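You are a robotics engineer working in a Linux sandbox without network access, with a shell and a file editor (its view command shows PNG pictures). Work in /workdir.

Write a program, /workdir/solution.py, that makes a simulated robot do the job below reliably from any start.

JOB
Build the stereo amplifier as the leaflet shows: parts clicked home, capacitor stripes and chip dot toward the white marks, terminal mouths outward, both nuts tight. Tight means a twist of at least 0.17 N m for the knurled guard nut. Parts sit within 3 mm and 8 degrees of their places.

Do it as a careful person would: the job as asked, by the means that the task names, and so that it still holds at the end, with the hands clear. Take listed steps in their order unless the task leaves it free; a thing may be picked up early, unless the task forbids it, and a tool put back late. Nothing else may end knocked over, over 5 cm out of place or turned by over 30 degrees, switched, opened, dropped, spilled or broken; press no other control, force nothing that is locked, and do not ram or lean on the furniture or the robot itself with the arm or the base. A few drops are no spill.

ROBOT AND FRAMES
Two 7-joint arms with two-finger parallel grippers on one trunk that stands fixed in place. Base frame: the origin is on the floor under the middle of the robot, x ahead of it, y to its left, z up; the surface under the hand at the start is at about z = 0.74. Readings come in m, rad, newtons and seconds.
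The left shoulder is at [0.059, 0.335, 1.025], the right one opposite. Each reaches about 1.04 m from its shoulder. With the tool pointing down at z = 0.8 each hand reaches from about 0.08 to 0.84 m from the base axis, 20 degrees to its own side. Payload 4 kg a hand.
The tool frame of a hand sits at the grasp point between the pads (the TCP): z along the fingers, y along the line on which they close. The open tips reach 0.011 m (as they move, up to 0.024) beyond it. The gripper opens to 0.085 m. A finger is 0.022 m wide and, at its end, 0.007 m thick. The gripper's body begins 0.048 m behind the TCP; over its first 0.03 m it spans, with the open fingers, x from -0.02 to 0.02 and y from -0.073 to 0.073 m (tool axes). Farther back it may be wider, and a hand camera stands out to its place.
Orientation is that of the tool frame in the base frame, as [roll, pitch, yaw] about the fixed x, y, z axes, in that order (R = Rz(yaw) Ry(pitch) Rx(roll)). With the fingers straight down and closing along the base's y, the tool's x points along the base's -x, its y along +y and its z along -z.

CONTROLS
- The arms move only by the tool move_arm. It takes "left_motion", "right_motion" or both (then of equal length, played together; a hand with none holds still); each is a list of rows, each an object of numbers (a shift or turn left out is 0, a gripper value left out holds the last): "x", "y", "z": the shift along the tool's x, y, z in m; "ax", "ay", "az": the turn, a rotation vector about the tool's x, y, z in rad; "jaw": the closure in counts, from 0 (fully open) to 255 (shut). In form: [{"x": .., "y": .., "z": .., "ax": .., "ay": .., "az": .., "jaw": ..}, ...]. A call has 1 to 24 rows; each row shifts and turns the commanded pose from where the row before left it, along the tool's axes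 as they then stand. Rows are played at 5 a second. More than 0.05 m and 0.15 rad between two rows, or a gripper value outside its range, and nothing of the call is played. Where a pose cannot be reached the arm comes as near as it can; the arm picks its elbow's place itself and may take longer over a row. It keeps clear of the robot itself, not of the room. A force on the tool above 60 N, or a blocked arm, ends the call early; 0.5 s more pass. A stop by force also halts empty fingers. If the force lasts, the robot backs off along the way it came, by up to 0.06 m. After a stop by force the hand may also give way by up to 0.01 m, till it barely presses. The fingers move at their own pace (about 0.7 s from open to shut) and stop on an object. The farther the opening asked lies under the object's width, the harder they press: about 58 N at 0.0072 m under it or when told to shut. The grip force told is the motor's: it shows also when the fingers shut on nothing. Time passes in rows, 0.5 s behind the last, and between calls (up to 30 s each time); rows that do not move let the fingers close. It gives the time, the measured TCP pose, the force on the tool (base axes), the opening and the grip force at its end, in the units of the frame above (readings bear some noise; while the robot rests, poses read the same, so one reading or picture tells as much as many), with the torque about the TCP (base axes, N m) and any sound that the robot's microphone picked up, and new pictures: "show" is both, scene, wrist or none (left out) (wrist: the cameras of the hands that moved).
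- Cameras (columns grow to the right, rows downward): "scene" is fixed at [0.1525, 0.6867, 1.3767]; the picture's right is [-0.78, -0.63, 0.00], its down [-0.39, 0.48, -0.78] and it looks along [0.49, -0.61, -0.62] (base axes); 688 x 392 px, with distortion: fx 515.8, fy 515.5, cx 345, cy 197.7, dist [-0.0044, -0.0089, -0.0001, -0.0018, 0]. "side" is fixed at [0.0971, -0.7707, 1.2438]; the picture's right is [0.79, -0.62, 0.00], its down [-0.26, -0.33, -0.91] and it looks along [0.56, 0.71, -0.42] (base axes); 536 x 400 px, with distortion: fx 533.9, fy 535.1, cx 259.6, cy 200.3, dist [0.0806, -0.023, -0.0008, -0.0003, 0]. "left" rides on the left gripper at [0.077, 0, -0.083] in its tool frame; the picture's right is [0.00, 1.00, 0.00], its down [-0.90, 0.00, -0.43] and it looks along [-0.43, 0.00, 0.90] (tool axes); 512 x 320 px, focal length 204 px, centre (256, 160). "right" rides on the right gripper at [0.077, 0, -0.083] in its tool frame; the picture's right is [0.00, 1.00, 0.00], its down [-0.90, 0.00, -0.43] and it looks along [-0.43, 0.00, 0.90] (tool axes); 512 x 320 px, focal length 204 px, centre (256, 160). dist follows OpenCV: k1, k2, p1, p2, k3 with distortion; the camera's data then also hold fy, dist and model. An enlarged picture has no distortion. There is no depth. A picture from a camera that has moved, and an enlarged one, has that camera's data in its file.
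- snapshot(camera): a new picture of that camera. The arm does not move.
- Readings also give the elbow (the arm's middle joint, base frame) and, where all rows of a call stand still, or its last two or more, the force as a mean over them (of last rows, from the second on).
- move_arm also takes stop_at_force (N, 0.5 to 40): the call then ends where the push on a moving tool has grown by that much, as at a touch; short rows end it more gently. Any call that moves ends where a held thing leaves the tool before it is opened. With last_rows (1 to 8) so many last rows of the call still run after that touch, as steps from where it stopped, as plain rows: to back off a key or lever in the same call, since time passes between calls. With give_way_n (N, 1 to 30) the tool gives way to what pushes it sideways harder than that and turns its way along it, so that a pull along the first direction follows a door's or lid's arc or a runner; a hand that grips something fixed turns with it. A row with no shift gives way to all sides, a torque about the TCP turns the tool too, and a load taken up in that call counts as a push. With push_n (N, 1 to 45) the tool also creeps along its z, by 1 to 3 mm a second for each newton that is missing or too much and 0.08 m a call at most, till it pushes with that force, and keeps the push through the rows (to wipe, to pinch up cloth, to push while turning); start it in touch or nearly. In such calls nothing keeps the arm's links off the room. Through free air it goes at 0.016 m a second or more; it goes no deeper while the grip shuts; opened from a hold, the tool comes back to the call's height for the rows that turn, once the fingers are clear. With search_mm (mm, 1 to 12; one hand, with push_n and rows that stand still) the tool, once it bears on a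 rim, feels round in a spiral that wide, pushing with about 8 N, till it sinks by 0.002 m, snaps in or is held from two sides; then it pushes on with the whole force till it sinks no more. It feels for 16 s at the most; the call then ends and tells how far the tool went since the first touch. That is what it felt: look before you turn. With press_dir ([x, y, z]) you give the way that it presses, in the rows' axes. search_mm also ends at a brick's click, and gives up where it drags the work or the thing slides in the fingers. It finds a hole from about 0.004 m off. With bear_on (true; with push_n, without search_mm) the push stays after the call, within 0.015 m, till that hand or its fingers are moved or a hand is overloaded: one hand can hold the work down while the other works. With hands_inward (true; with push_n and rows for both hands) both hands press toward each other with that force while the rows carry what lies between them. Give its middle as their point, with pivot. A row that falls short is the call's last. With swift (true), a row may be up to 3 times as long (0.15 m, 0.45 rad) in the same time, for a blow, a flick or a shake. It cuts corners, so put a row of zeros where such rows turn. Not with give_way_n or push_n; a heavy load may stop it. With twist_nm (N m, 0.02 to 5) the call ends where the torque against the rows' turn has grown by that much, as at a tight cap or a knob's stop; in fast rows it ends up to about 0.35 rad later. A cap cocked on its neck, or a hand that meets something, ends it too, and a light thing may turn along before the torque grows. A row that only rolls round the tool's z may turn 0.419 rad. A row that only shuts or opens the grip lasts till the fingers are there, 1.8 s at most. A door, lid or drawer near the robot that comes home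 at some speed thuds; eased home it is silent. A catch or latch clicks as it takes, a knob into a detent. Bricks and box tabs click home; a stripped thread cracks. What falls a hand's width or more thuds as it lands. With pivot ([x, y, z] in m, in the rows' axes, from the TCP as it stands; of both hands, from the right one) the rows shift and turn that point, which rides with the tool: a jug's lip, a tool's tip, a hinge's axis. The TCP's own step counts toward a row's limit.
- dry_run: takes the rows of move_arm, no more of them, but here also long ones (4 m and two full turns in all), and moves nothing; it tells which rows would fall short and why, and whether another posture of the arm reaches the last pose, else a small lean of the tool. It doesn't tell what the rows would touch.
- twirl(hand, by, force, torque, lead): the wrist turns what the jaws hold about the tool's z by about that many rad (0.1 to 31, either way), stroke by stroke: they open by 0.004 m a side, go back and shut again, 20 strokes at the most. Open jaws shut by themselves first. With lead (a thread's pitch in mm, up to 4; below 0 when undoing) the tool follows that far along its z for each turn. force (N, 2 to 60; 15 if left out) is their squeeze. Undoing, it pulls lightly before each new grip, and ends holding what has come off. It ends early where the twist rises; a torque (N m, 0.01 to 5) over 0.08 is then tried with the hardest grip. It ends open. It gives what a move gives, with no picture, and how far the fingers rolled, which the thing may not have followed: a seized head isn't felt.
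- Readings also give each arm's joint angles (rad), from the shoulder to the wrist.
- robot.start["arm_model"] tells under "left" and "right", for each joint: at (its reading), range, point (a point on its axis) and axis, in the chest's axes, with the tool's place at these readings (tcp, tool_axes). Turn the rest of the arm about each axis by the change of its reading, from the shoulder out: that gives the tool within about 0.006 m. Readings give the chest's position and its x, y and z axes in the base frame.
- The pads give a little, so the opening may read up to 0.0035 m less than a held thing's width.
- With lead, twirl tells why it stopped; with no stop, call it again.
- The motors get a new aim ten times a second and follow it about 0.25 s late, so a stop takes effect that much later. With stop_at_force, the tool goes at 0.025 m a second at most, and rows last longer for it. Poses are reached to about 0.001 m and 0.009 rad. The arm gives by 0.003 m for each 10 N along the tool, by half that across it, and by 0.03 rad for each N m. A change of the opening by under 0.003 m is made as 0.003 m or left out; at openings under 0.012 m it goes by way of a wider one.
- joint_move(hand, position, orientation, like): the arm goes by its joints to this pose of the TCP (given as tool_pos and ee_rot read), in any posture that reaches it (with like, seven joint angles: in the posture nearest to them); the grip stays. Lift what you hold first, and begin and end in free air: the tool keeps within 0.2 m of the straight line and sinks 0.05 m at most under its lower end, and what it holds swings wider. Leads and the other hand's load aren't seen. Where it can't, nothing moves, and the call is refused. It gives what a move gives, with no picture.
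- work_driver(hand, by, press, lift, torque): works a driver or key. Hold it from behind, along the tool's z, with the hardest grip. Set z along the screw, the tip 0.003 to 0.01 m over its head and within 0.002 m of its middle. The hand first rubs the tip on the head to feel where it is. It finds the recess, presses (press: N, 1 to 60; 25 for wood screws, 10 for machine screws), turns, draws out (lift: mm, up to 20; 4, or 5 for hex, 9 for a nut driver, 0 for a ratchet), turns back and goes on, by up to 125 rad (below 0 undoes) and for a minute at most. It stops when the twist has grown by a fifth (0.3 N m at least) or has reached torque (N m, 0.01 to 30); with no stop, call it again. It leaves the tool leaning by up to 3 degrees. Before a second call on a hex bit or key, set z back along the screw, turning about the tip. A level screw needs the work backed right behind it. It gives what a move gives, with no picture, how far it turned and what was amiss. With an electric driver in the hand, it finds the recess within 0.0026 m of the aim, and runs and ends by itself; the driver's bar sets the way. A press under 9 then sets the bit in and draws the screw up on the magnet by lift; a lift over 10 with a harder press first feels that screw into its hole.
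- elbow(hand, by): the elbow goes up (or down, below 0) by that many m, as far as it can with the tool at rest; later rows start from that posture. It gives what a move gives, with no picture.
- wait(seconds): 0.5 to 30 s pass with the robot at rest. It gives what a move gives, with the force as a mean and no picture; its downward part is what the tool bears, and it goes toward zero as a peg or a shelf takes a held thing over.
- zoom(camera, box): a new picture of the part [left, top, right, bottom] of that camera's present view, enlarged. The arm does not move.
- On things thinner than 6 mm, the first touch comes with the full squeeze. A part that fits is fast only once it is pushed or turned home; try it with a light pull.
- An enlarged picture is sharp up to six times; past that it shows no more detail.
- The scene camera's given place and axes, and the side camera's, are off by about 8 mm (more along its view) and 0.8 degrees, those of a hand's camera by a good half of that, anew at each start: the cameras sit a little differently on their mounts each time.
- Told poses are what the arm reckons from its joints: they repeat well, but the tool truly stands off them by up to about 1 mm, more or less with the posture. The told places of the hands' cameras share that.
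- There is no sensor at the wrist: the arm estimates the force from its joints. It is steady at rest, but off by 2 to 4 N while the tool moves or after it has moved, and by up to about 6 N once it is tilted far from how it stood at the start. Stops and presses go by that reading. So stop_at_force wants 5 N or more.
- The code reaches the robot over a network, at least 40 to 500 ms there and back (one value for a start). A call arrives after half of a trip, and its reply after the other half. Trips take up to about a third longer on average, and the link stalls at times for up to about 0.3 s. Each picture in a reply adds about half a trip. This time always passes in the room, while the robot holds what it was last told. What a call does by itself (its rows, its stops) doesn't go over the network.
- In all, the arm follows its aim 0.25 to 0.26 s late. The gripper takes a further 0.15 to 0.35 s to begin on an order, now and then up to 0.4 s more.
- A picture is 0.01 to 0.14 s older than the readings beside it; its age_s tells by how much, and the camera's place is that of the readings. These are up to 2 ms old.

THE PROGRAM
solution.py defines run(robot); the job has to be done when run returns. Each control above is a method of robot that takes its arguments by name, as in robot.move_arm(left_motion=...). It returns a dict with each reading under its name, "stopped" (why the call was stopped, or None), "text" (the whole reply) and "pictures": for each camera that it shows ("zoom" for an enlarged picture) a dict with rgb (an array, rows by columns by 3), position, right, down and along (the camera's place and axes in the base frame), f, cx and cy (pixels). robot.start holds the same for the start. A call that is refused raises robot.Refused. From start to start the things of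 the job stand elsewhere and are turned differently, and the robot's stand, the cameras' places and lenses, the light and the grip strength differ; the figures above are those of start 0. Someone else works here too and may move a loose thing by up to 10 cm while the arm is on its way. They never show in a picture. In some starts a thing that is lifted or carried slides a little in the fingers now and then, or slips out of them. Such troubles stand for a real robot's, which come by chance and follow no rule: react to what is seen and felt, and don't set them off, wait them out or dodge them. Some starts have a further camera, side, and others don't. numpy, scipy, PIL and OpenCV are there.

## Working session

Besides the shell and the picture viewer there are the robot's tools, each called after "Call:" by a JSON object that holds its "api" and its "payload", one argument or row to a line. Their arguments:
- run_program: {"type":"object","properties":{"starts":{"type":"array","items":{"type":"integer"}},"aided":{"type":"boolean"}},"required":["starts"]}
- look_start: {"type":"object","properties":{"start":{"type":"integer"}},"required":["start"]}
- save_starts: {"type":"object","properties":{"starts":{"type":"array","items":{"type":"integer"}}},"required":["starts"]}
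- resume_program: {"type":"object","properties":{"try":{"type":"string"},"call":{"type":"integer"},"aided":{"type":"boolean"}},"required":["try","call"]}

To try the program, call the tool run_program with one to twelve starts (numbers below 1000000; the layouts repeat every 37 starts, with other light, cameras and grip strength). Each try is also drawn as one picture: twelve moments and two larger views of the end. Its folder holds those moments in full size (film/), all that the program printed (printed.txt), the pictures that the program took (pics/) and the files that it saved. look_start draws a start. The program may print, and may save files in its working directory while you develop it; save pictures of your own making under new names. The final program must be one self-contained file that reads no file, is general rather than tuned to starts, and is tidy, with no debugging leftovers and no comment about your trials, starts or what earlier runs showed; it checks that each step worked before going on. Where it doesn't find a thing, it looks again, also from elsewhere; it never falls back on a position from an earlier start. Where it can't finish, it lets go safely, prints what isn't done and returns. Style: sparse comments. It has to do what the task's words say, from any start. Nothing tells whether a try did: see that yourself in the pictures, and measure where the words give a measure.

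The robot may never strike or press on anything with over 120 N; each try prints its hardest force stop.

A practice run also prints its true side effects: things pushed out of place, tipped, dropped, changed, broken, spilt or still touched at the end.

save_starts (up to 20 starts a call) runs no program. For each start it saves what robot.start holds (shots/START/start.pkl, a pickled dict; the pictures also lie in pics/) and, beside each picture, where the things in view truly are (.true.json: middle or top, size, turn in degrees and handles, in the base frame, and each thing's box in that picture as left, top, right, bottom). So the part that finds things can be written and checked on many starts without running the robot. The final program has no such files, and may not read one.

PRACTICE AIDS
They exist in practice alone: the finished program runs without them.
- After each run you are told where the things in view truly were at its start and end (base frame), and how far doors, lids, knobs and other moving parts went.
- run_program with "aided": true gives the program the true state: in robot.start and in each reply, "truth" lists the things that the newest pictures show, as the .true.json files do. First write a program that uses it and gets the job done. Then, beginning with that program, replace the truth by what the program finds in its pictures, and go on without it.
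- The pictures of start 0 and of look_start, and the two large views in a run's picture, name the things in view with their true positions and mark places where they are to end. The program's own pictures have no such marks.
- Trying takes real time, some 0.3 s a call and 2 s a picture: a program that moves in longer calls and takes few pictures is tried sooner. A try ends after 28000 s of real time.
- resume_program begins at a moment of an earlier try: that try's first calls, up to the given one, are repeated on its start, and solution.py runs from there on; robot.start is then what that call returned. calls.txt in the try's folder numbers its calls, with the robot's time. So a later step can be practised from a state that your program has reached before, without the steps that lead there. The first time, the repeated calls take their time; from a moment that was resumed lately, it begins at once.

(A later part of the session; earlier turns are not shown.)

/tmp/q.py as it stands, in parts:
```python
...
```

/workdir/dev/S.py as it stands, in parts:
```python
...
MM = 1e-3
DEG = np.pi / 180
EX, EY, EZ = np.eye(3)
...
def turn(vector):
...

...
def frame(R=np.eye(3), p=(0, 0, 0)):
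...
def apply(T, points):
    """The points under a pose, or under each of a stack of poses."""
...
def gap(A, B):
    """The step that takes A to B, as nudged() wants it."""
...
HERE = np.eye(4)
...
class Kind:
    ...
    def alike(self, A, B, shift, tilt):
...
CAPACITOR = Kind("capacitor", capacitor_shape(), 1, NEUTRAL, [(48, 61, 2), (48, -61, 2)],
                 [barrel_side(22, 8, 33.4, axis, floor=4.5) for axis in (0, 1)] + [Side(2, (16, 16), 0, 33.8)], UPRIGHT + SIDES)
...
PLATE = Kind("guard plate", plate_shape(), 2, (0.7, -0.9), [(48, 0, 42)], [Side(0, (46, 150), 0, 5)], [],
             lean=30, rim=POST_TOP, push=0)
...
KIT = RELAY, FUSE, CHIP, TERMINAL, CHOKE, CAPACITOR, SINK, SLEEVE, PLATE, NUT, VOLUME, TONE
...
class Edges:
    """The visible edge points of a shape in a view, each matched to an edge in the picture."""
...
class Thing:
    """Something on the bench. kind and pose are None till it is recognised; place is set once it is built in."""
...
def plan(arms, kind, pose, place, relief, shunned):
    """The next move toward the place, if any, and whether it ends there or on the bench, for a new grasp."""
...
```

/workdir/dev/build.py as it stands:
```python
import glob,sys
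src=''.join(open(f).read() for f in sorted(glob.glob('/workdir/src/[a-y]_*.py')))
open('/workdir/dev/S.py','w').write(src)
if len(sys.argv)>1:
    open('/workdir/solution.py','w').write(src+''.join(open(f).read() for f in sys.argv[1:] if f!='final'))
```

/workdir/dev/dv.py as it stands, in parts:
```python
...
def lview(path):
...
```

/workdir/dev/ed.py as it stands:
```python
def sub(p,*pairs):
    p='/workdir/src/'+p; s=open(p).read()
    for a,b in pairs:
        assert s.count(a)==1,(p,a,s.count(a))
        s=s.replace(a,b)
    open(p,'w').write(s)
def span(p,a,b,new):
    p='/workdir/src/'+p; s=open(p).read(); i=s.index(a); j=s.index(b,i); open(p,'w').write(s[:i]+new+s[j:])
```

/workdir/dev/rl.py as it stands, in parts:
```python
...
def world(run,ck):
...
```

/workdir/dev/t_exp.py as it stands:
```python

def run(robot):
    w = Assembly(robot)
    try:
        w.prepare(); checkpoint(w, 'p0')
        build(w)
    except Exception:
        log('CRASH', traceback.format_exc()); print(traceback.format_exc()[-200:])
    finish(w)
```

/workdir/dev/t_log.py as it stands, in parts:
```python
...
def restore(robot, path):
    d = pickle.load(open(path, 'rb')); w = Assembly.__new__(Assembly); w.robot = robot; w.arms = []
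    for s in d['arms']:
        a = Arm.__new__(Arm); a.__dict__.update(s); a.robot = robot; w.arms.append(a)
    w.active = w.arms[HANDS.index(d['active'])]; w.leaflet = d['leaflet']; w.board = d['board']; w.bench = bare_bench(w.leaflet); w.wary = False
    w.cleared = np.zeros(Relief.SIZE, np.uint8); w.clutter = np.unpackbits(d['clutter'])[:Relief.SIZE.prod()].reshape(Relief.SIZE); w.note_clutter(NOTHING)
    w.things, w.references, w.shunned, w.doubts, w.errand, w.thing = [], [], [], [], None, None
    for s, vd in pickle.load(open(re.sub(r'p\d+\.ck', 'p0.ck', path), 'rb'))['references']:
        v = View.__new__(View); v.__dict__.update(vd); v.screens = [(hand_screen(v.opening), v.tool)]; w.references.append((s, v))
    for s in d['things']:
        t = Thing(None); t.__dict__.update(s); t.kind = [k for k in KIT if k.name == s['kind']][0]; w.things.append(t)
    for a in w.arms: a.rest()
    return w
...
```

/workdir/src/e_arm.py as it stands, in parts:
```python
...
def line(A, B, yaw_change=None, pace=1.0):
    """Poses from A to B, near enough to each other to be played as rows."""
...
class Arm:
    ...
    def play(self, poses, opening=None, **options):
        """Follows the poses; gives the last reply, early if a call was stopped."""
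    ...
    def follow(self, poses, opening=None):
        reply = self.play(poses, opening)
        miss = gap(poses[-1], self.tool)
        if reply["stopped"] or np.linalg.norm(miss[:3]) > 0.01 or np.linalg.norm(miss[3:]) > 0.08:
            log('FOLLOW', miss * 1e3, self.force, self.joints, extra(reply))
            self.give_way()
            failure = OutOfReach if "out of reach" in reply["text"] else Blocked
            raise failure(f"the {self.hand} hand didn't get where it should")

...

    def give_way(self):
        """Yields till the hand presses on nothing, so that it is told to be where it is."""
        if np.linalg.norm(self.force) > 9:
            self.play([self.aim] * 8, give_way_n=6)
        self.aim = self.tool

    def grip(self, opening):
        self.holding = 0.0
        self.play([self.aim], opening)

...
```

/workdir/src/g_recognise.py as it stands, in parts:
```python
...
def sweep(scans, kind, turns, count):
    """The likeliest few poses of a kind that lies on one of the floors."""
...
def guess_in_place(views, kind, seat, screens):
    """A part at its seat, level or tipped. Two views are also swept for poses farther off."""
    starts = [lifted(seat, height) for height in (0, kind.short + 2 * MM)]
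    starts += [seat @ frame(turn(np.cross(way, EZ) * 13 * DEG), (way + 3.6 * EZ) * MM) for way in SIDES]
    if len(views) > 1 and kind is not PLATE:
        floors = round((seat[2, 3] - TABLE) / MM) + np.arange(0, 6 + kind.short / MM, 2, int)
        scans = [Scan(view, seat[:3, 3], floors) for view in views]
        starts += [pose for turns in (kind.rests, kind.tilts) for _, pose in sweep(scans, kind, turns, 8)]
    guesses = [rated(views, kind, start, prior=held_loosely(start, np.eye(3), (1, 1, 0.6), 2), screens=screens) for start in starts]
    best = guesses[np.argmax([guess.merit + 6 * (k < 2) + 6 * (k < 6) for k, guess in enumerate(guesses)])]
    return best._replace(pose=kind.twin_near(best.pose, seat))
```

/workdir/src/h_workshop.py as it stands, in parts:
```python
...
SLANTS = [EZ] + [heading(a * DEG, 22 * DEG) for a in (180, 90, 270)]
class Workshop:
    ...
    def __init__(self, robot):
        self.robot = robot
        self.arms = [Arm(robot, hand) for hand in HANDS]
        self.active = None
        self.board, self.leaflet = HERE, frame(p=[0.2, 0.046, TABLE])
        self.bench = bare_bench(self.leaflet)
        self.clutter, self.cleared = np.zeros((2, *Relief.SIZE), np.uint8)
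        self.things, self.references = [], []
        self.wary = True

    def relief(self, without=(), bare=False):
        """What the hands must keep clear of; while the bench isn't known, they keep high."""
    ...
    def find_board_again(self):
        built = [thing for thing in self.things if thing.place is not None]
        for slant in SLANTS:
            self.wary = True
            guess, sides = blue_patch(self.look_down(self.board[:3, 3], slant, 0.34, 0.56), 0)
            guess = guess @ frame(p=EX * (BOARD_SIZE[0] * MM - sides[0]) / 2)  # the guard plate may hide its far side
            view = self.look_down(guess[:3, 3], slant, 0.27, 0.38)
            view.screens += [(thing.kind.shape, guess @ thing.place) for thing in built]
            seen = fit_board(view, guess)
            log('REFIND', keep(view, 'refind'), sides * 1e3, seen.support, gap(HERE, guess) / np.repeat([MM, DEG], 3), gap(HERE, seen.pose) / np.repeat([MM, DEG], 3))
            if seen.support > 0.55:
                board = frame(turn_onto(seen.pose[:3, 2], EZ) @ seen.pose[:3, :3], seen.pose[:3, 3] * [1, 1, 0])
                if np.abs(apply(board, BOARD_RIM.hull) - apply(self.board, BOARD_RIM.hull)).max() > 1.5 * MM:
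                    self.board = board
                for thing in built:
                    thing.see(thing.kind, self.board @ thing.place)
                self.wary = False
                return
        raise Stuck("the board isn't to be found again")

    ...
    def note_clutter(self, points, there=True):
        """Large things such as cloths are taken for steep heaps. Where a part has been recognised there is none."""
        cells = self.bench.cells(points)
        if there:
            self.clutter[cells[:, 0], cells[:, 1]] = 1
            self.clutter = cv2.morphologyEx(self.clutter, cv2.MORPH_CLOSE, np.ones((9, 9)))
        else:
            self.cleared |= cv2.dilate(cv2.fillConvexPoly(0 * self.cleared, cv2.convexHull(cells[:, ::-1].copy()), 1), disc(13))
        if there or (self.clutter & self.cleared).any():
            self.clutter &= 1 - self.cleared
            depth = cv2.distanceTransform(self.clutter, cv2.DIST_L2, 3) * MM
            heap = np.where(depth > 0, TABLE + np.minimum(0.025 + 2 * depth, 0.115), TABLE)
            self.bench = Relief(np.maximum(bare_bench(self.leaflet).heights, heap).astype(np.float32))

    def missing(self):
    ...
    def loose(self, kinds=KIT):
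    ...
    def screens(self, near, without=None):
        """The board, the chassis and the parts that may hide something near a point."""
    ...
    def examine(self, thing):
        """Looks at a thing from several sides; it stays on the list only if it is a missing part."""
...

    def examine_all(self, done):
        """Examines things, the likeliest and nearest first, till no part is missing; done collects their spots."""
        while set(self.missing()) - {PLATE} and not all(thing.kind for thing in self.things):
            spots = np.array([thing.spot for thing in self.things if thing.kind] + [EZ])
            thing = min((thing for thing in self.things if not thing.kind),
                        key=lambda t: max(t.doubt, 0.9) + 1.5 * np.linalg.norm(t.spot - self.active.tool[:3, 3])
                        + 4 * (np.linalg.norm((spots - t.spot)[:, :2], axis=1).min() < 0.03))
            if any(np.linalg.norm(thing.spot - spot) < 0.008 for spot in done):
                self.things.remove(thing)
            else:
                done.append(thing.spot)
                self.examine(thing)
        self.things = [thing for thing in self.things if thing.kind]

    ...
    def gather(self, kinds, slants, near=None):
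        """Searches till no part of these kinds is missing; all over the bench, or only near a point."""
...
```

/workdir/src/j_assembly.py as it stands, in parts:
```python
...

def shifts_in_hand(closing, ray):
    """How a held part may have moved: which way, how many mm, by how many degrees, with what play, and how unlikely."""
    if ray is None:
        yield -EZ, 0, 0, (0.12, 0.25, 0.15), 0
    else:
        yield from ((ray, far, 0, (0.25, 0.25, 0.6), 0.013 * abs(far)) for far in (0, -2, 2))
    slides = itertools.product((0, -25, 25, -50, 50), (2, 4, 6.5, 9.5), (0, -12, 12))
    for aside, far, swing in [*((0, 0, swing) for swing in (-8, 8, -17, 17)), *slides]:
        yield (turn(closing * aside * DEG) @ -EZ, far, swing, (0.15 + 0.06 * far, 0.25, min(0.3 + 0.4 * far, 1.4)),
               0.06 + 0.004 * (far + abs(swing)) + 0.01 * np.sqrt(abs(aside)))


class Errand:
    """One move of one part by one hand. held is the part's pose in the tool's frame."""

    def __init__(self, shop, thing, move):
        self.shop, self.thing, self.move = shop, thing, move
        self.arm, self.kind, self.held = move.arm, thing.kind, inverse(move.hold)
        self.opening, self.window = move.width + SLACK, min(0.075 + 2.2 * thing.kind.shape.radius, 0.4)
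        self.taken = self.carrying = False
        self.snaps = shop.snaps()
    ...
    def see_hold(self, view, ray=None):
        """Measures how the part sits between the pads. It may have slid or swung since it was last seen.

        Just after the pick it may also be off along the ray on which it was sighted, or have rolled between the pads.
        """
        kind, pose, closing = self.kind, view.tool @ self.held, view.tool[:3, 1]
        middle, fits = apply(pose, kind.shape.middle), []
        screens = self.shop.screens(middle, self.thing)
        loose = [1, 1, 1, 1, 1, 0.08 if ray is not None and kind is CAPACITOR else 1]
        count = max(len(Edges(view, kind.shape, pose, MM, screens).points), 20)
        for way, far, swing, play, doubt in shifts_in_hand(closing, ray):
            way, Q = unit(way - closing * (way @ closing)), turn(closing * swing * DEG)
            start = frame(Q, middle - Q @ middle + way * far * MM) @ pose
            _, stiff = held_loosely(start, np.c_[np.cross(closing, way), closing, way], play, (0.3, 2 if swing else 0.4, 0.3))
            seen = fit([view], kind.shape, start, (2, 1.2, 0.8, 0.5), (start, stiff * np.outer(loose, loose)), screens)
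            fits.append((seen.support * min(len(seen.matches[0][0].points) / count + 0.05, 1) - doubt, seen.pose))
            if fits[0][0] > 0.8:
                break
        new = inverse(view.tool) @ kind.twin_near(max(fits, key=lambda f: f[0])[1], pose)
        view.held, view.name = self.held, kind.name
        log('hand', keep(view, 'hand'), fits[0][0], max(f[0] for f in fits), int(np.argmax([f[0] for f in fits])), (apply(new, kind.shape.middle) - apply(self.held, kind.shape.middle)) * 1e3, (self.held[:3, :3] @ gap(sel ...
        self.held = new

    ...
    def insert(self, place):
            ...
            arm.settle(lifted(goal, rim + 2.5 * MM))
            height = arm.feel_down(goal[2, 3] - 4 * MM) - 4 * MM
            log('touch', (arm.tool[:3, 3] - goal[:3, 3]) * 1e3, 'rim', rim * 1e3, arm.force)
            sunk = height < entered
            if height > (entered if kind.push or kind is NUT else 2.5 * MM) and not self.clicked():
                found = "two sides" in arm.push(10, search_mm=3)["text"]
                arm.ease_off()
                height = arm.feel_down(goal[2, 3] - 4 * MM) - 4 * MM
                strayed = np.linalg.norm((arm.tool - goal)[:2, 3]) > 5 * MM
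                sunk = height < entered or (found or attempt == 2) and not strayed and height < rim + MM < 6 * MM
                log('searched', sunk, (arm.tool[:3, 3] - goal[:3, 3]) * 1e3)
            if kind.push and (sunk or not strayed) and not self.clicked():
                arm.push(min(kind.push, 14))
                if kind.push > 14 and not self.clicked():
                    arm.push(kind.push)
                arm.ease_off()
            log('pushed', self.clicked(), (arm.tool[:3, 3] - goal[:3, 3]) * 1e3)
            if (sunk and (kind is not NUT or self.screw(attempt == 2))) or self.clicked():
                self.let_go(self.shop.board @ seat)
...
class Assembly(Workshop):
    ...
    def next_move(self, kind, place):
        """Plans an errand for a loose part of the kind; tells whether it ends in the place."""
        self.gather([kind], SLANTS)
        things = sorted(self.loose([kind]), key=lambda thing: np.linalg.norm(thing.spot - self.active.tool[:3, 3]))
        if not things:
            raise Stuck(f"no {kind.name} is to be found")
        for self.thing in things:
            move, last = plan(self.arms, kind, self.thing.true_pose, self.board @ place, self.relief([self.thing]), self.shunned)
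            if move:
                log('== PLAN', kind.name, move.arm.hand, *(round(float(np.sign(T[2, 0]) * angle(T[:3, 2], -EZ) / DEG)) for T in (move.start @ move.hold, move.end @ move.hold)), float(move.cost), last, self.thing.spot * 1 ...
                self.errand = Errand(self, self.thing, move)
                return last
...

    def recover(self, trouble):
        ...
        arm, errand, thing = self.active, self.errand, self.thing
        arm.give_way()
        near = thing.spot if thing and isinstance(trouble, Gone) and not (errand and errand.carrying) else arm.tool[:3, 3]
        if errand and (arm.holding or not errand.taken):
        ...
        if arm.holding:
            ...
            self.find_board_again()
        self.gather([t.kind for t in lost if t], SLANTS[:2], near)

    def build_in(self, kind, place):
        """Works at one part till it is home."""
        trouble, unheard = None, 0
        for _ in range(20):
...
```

```bash
cd /workdir/dev; python3 - <<'E'
from ed import *
span('j_assembly.py','''def shifts_in_hand(''','''class Errand:''','''def shifts_in_hand(kind, closing, ray):
    """How a held part may have moved: which way, how many mm, by how many degrees, with what play, and how unlikely."""
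    if ray is None:
        yield -EZ, 0, 0, (0.12, 0.25, 0.15), 0
    else:
        yield from ((ray, far, 0, (0.25, 0.25, 0.6), 0.011 * abs(far)) for far in (0, -2, 2))
    for far in (2, 4, 6.5, 9):
        yield -EZ, far, 0, (0.25, 0.25, 1.5), 0.06 + 0.004 * far
    for far, swing in itertools.product((0, 3), (-8, 8, -17, 17)):
        yield -EZ, far, swing, (0.15, 0.25, 0.3 + 0.4 * far), 0.06 + 0.004 * (far + abs(swing))
    for aside, far, swing in itertools.product((-45, -20, 20, 45), (3, 5.5, 8, 10.5), (0, -12, 12) if kind.folds else [0]):
        yield turn(closing * aside * DEG) @ -EZ, far, swing, (0.8, 0.25, 1.2), 0.17


''')
sub('j_assembly.py',('''        count = max(len(Edges(view, kind.shape, pose, MM, screens).points), 20)\n''',''),
('shifts_in_hand(closing, ray):\n            way','shifts_in_hand(kind, closing, ray):\n            way'),
('seen.support * min(len(seen.matches[0][0].points) / count + 0.05, 1) - doubt','seen.support - doubt'))
E
python3 build.py; python3 q.py 018 > /tmp/o1 & python3 q.py 016 > /tmp/o2; wait; cat /tmp/o1 /tmp/o2 | sed 's/  */ /g'
```

```text
start11 018 choke 0.60 0.78 [-0.3 -0. -0.4] -4.46 -> 0.60 0.81 [-2.7 0.2 3. ] -0 dz -4.1 touch [0.3 0.2 1.9] rim 3. pushed False [0.1 0.3 1.8]
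_start2 047 tone 0.47 0.47 [0.2 0.1 0.3] -0.20 -> 0.47 0.53 [-7.4 0.2 9. ] 0 dz -8.7 TROUBLE Blocked the right TROUBLE Blocked the right 
_start2 048 tone 0.58 0.58 [ 0. -0.2 0.1] 0.05 -> 0.58 0.69 [-7.4 0. 8.4] 0 dz -8.3 put [1.1 2. 8.5] [-0.6 0.1 TROUBLE Gone the tone knob
start29 018 choke F 0.75 0.77 [-0.1 0.5 -1.2] -0.36 -> 0.75 0.77 [-1.2 0.4 0.5] -0 dz -1.9 touch [-0.6 -0.3 2.4] rim pushed True [-0.2 -0.2 1.2
_start9 003 relay F 0.72 0.81 [-1.6 -0.3 1.6] -0.64 -> 0.72 0.82 [-3.8 -0.1 8.9] 13 dz -6.5 TROUBLE Gone the part slip
_start9 024 choke 0.74 0.74 [0.3 0.1 0.2] -1.05 -> 0.74 0.75 [-1.1 -0. 2.7] -1 dz -2.8 touch [ 0.8 -0.1 3.9] rim searched True [0.6 1. 3. ]
start12 036 nut 0.69 0.69 [ 0.1 -0.1 0.1] -0.32 -> 0.70 0.74 [-1.8 -0. 2.7] -0 dz -3.2 put [0.1 2.1 1.7] [ 1.2 -2
start18 013 termi 0.50 0.53 [ 1.5 -0.3 -0.7] 6.70 -> 0.50 0.71 [-1. -0.2 4.4] 12 dz -5.2 touch [ 0. -0.2 6.5] rim 3 searched True [-1.5 -1. 3.
start18 031 sleev 0.46 0.47 [ 1.6 -0.1 3.3] -10.40 -> 0.46 0.48 [-1.6 -0.1 0.5] 3 dz 2.2 touch [-0.5 0.4 54.1] rim searched True [-1.3 2. 43.
start28 012 termi 0.79 0.79 [-0.1 -0.1 0. ] 0.09 -> 0.79 0.80 [-1.6 0.1 2.1] -0 dz -2.5 touch [-0.9 0.8 3.2] rim 3 searched False [-3. -0.4 3
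start28 013 termi 0.65 0.65 [0.2 0.1 0.1] -0.25 -> 0.65 0.76 [-1.3 0.4 5.9] 13 dz -4.9 touch [-0.1 -0.5 4.8] rim searched True [-1.3 -1.2 2
start28 041 volum 0.67 0.67 [-0. -0.1 0. ] 0.04 -> 0.72 0.77 [-0.1 0. -1.9] -1 dz 1.9 touch [0.1 1.3 9.1] rim 10 searched True [-1.3 0.9 -0
_start7 018 capac 0.47 0.56 [-2.1 0.1 2.5] -1.48 -> 0.47 0.61 [-4.2 0.2 4.8] -1 dz -3.0 put [ 0.4 -1.3 -0.7] [ 1. 
_start7 022 capac 0.51 0.55 [-2. -0.1 2.5] -1.72 -> 0.52 0.55 [-3.7 -0. 4.2] -2 dz -2.4 put [-1.3 0.4 -1.6] [-1.1 touch [-0.2 0.8 0.2] rim 3
```

```bash
cd /workdir/dev; python3 - <<'E'
from ed import *
sub('g_recognise.py',('''        starts += [pose for turns in (kind.rests, kind.tilts) for _, pose in sweep(scans, kind, turns, 8)]
''','''        for turns in (kind.rests, kind.tilts):
            turns = [R for R in turns if kind.alike(frame(R), frame(seat[:3, :3]), 1, 50 * DEG)]
            starts += [pose for _, pose in sweep(scans, kind, turns, 8)]
'''))
sub('h_workshop.py',('''            depth = cv2.distanceTransform(self.clutter, cv2.DIST_L2, 3) * MM
''','''            depth = cv2.distanceTransform(cv2.morphologyEx(self.clutter, cv2.MORPH_OPEN, np.ones((13, 13))), cv2.DIST_L2, 3) * MM
'''),('''    def examine_all(self, done):''','''    def look_again(self, thing):
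        """Examines the spot where a lost part was last seen."""
        self.things.append(Thing(thing.spot, apply(thing.pose, thing.kind.shape.hull)[:, :2]))
        self.examine(self.things[-1])

    def examine_all(self, done):'''))
span('e_arm.py','''    def give_way(self):''','''    def grip(self''','')
sub('e_arm.py',('''            self.give_way()
''','''            self.play(line(self.aim, self.tool))
'''))
sub('j_assembly.py',('''        arm.give_way()
''',''),
('''        self.gather([t.kind for t in lost if t], SLANTS[:2], near)
''','''        self.gather([t.kind for t in lost if t], SLANTS[:2], near)
        for t in lost:
            if t and t.kind in self.missing():
                self.look_again(t)
'''),
('''                strayed = np.linalg.norm((arm.tool - goal)[:2, 3]) > 5 * MM
''','''                strayed = np.linalg.norm((arm.tool - goal)[:2, 3]) > 5 * MM
                self.shop.jolted |= strayed
'''),
('''        self.gather([kind], SLANTS)
        things =''','''        if self.jolted:
            self.find_board_again()
        self.gather([kind], SLANTS)
        things ='''))
sub('h_workshop.py',('''        self.wary = True

    def relief''','''        self.wary, self.jolted = True, False

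    def relief'''),('''                self.wary = False
                return
''','''                self.wary = self.jolted = False
                return
'''))
sub('t_log.py',('w.wary = False','w.wary = w.jolted = False')) if 0 else None
E
sed -i 's/w.wary = False/w.wary = w.jolted = False/' t_log.py; python3 build.py; python3 lint.py; cat > q.py <<'E'
from rl import *
w=world('018_start5','p8'); R='/workdir/runs/018_start5/'
vs=[lview(R+n+'.pkl') for n in ('seated_004','seated_005')]; seat=CAPACITOR.places[1]
g=guess_in_place(vs,CAPACITOR,seat,w.screens(seat[:3,3])[:2]); print(g.support,g.merit,(g.pose-seat)[:3,3]*1e3,gap(seat,g.pose)[3:]/DEG)
for k in KIT:
    if k is not PLATE: print(k.name,[sum(k.alike(frame(R),HERE,1,50*DEG) for R in t) for t in (k.rests,k.tilts)],len(k.rests),len(k.tilts))
w=world('018_start4','p8'); t=w.loose([CAPACITOR])[0]
move,last=plan(w.arms,CAPACITOR,t.true_pose,CAPACITOR.places[1],w.relief([t]),[]); print(move and move.cost,last)
E
python3 q.py
```

```text
unused globals ['_calls', 'restore', 'run']
unused methods []
unused attrs []
long lines [933, 1013, 1529, 1554, 1606, 1675, 1712, 1920, 1953, 1984, 2023, 2106, 2203, 2295, 2296, 2301, 2303, 2306, 2311, 2312] lines 2334
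0.48646004647305335 12.832084571387359 [-0.4  1.   0.6] [ 1.6  3.1 -5. ]
relay [np.int64(11), np.int64(132)] 114 2200
fuse [np.int64(9), np.int64(126)] 106 1584
chip [np.int64(11), np.int64(111)] 222 3250
terminal [np.int64(11), np.int64(117)] 234 3380
choke [np.int64(9), np.int64(152)] 54 1056
capacitor [np.int64(17), np.int64(149)] 366 4420
heat sink [np.int64(23), np.int64(298)] 258 4420
sleeve [np.int64(1), np.int64(204)] 58 442
nut [np.int64(1), np.int64(88)] 35 330
volume knob [np.int64(1), np.int64(150)] 46 600
tone knob [np.int64(1), np.int64(96)] 38 432
2.040531869843776 False
```

```bash
cd /workdir/dev; python3 build.py t_log.py t_exp.py; python3 mock.py 3 2>&1 | tail -3
```

```text
    p=np.array(t['centre'])-self.B[:3,3]-R@SHAPES[n].middle
                                           ^^^^^^
NameError: name 'SHAPES' is not defined. Did you mean: 'SHAFTS'?
```

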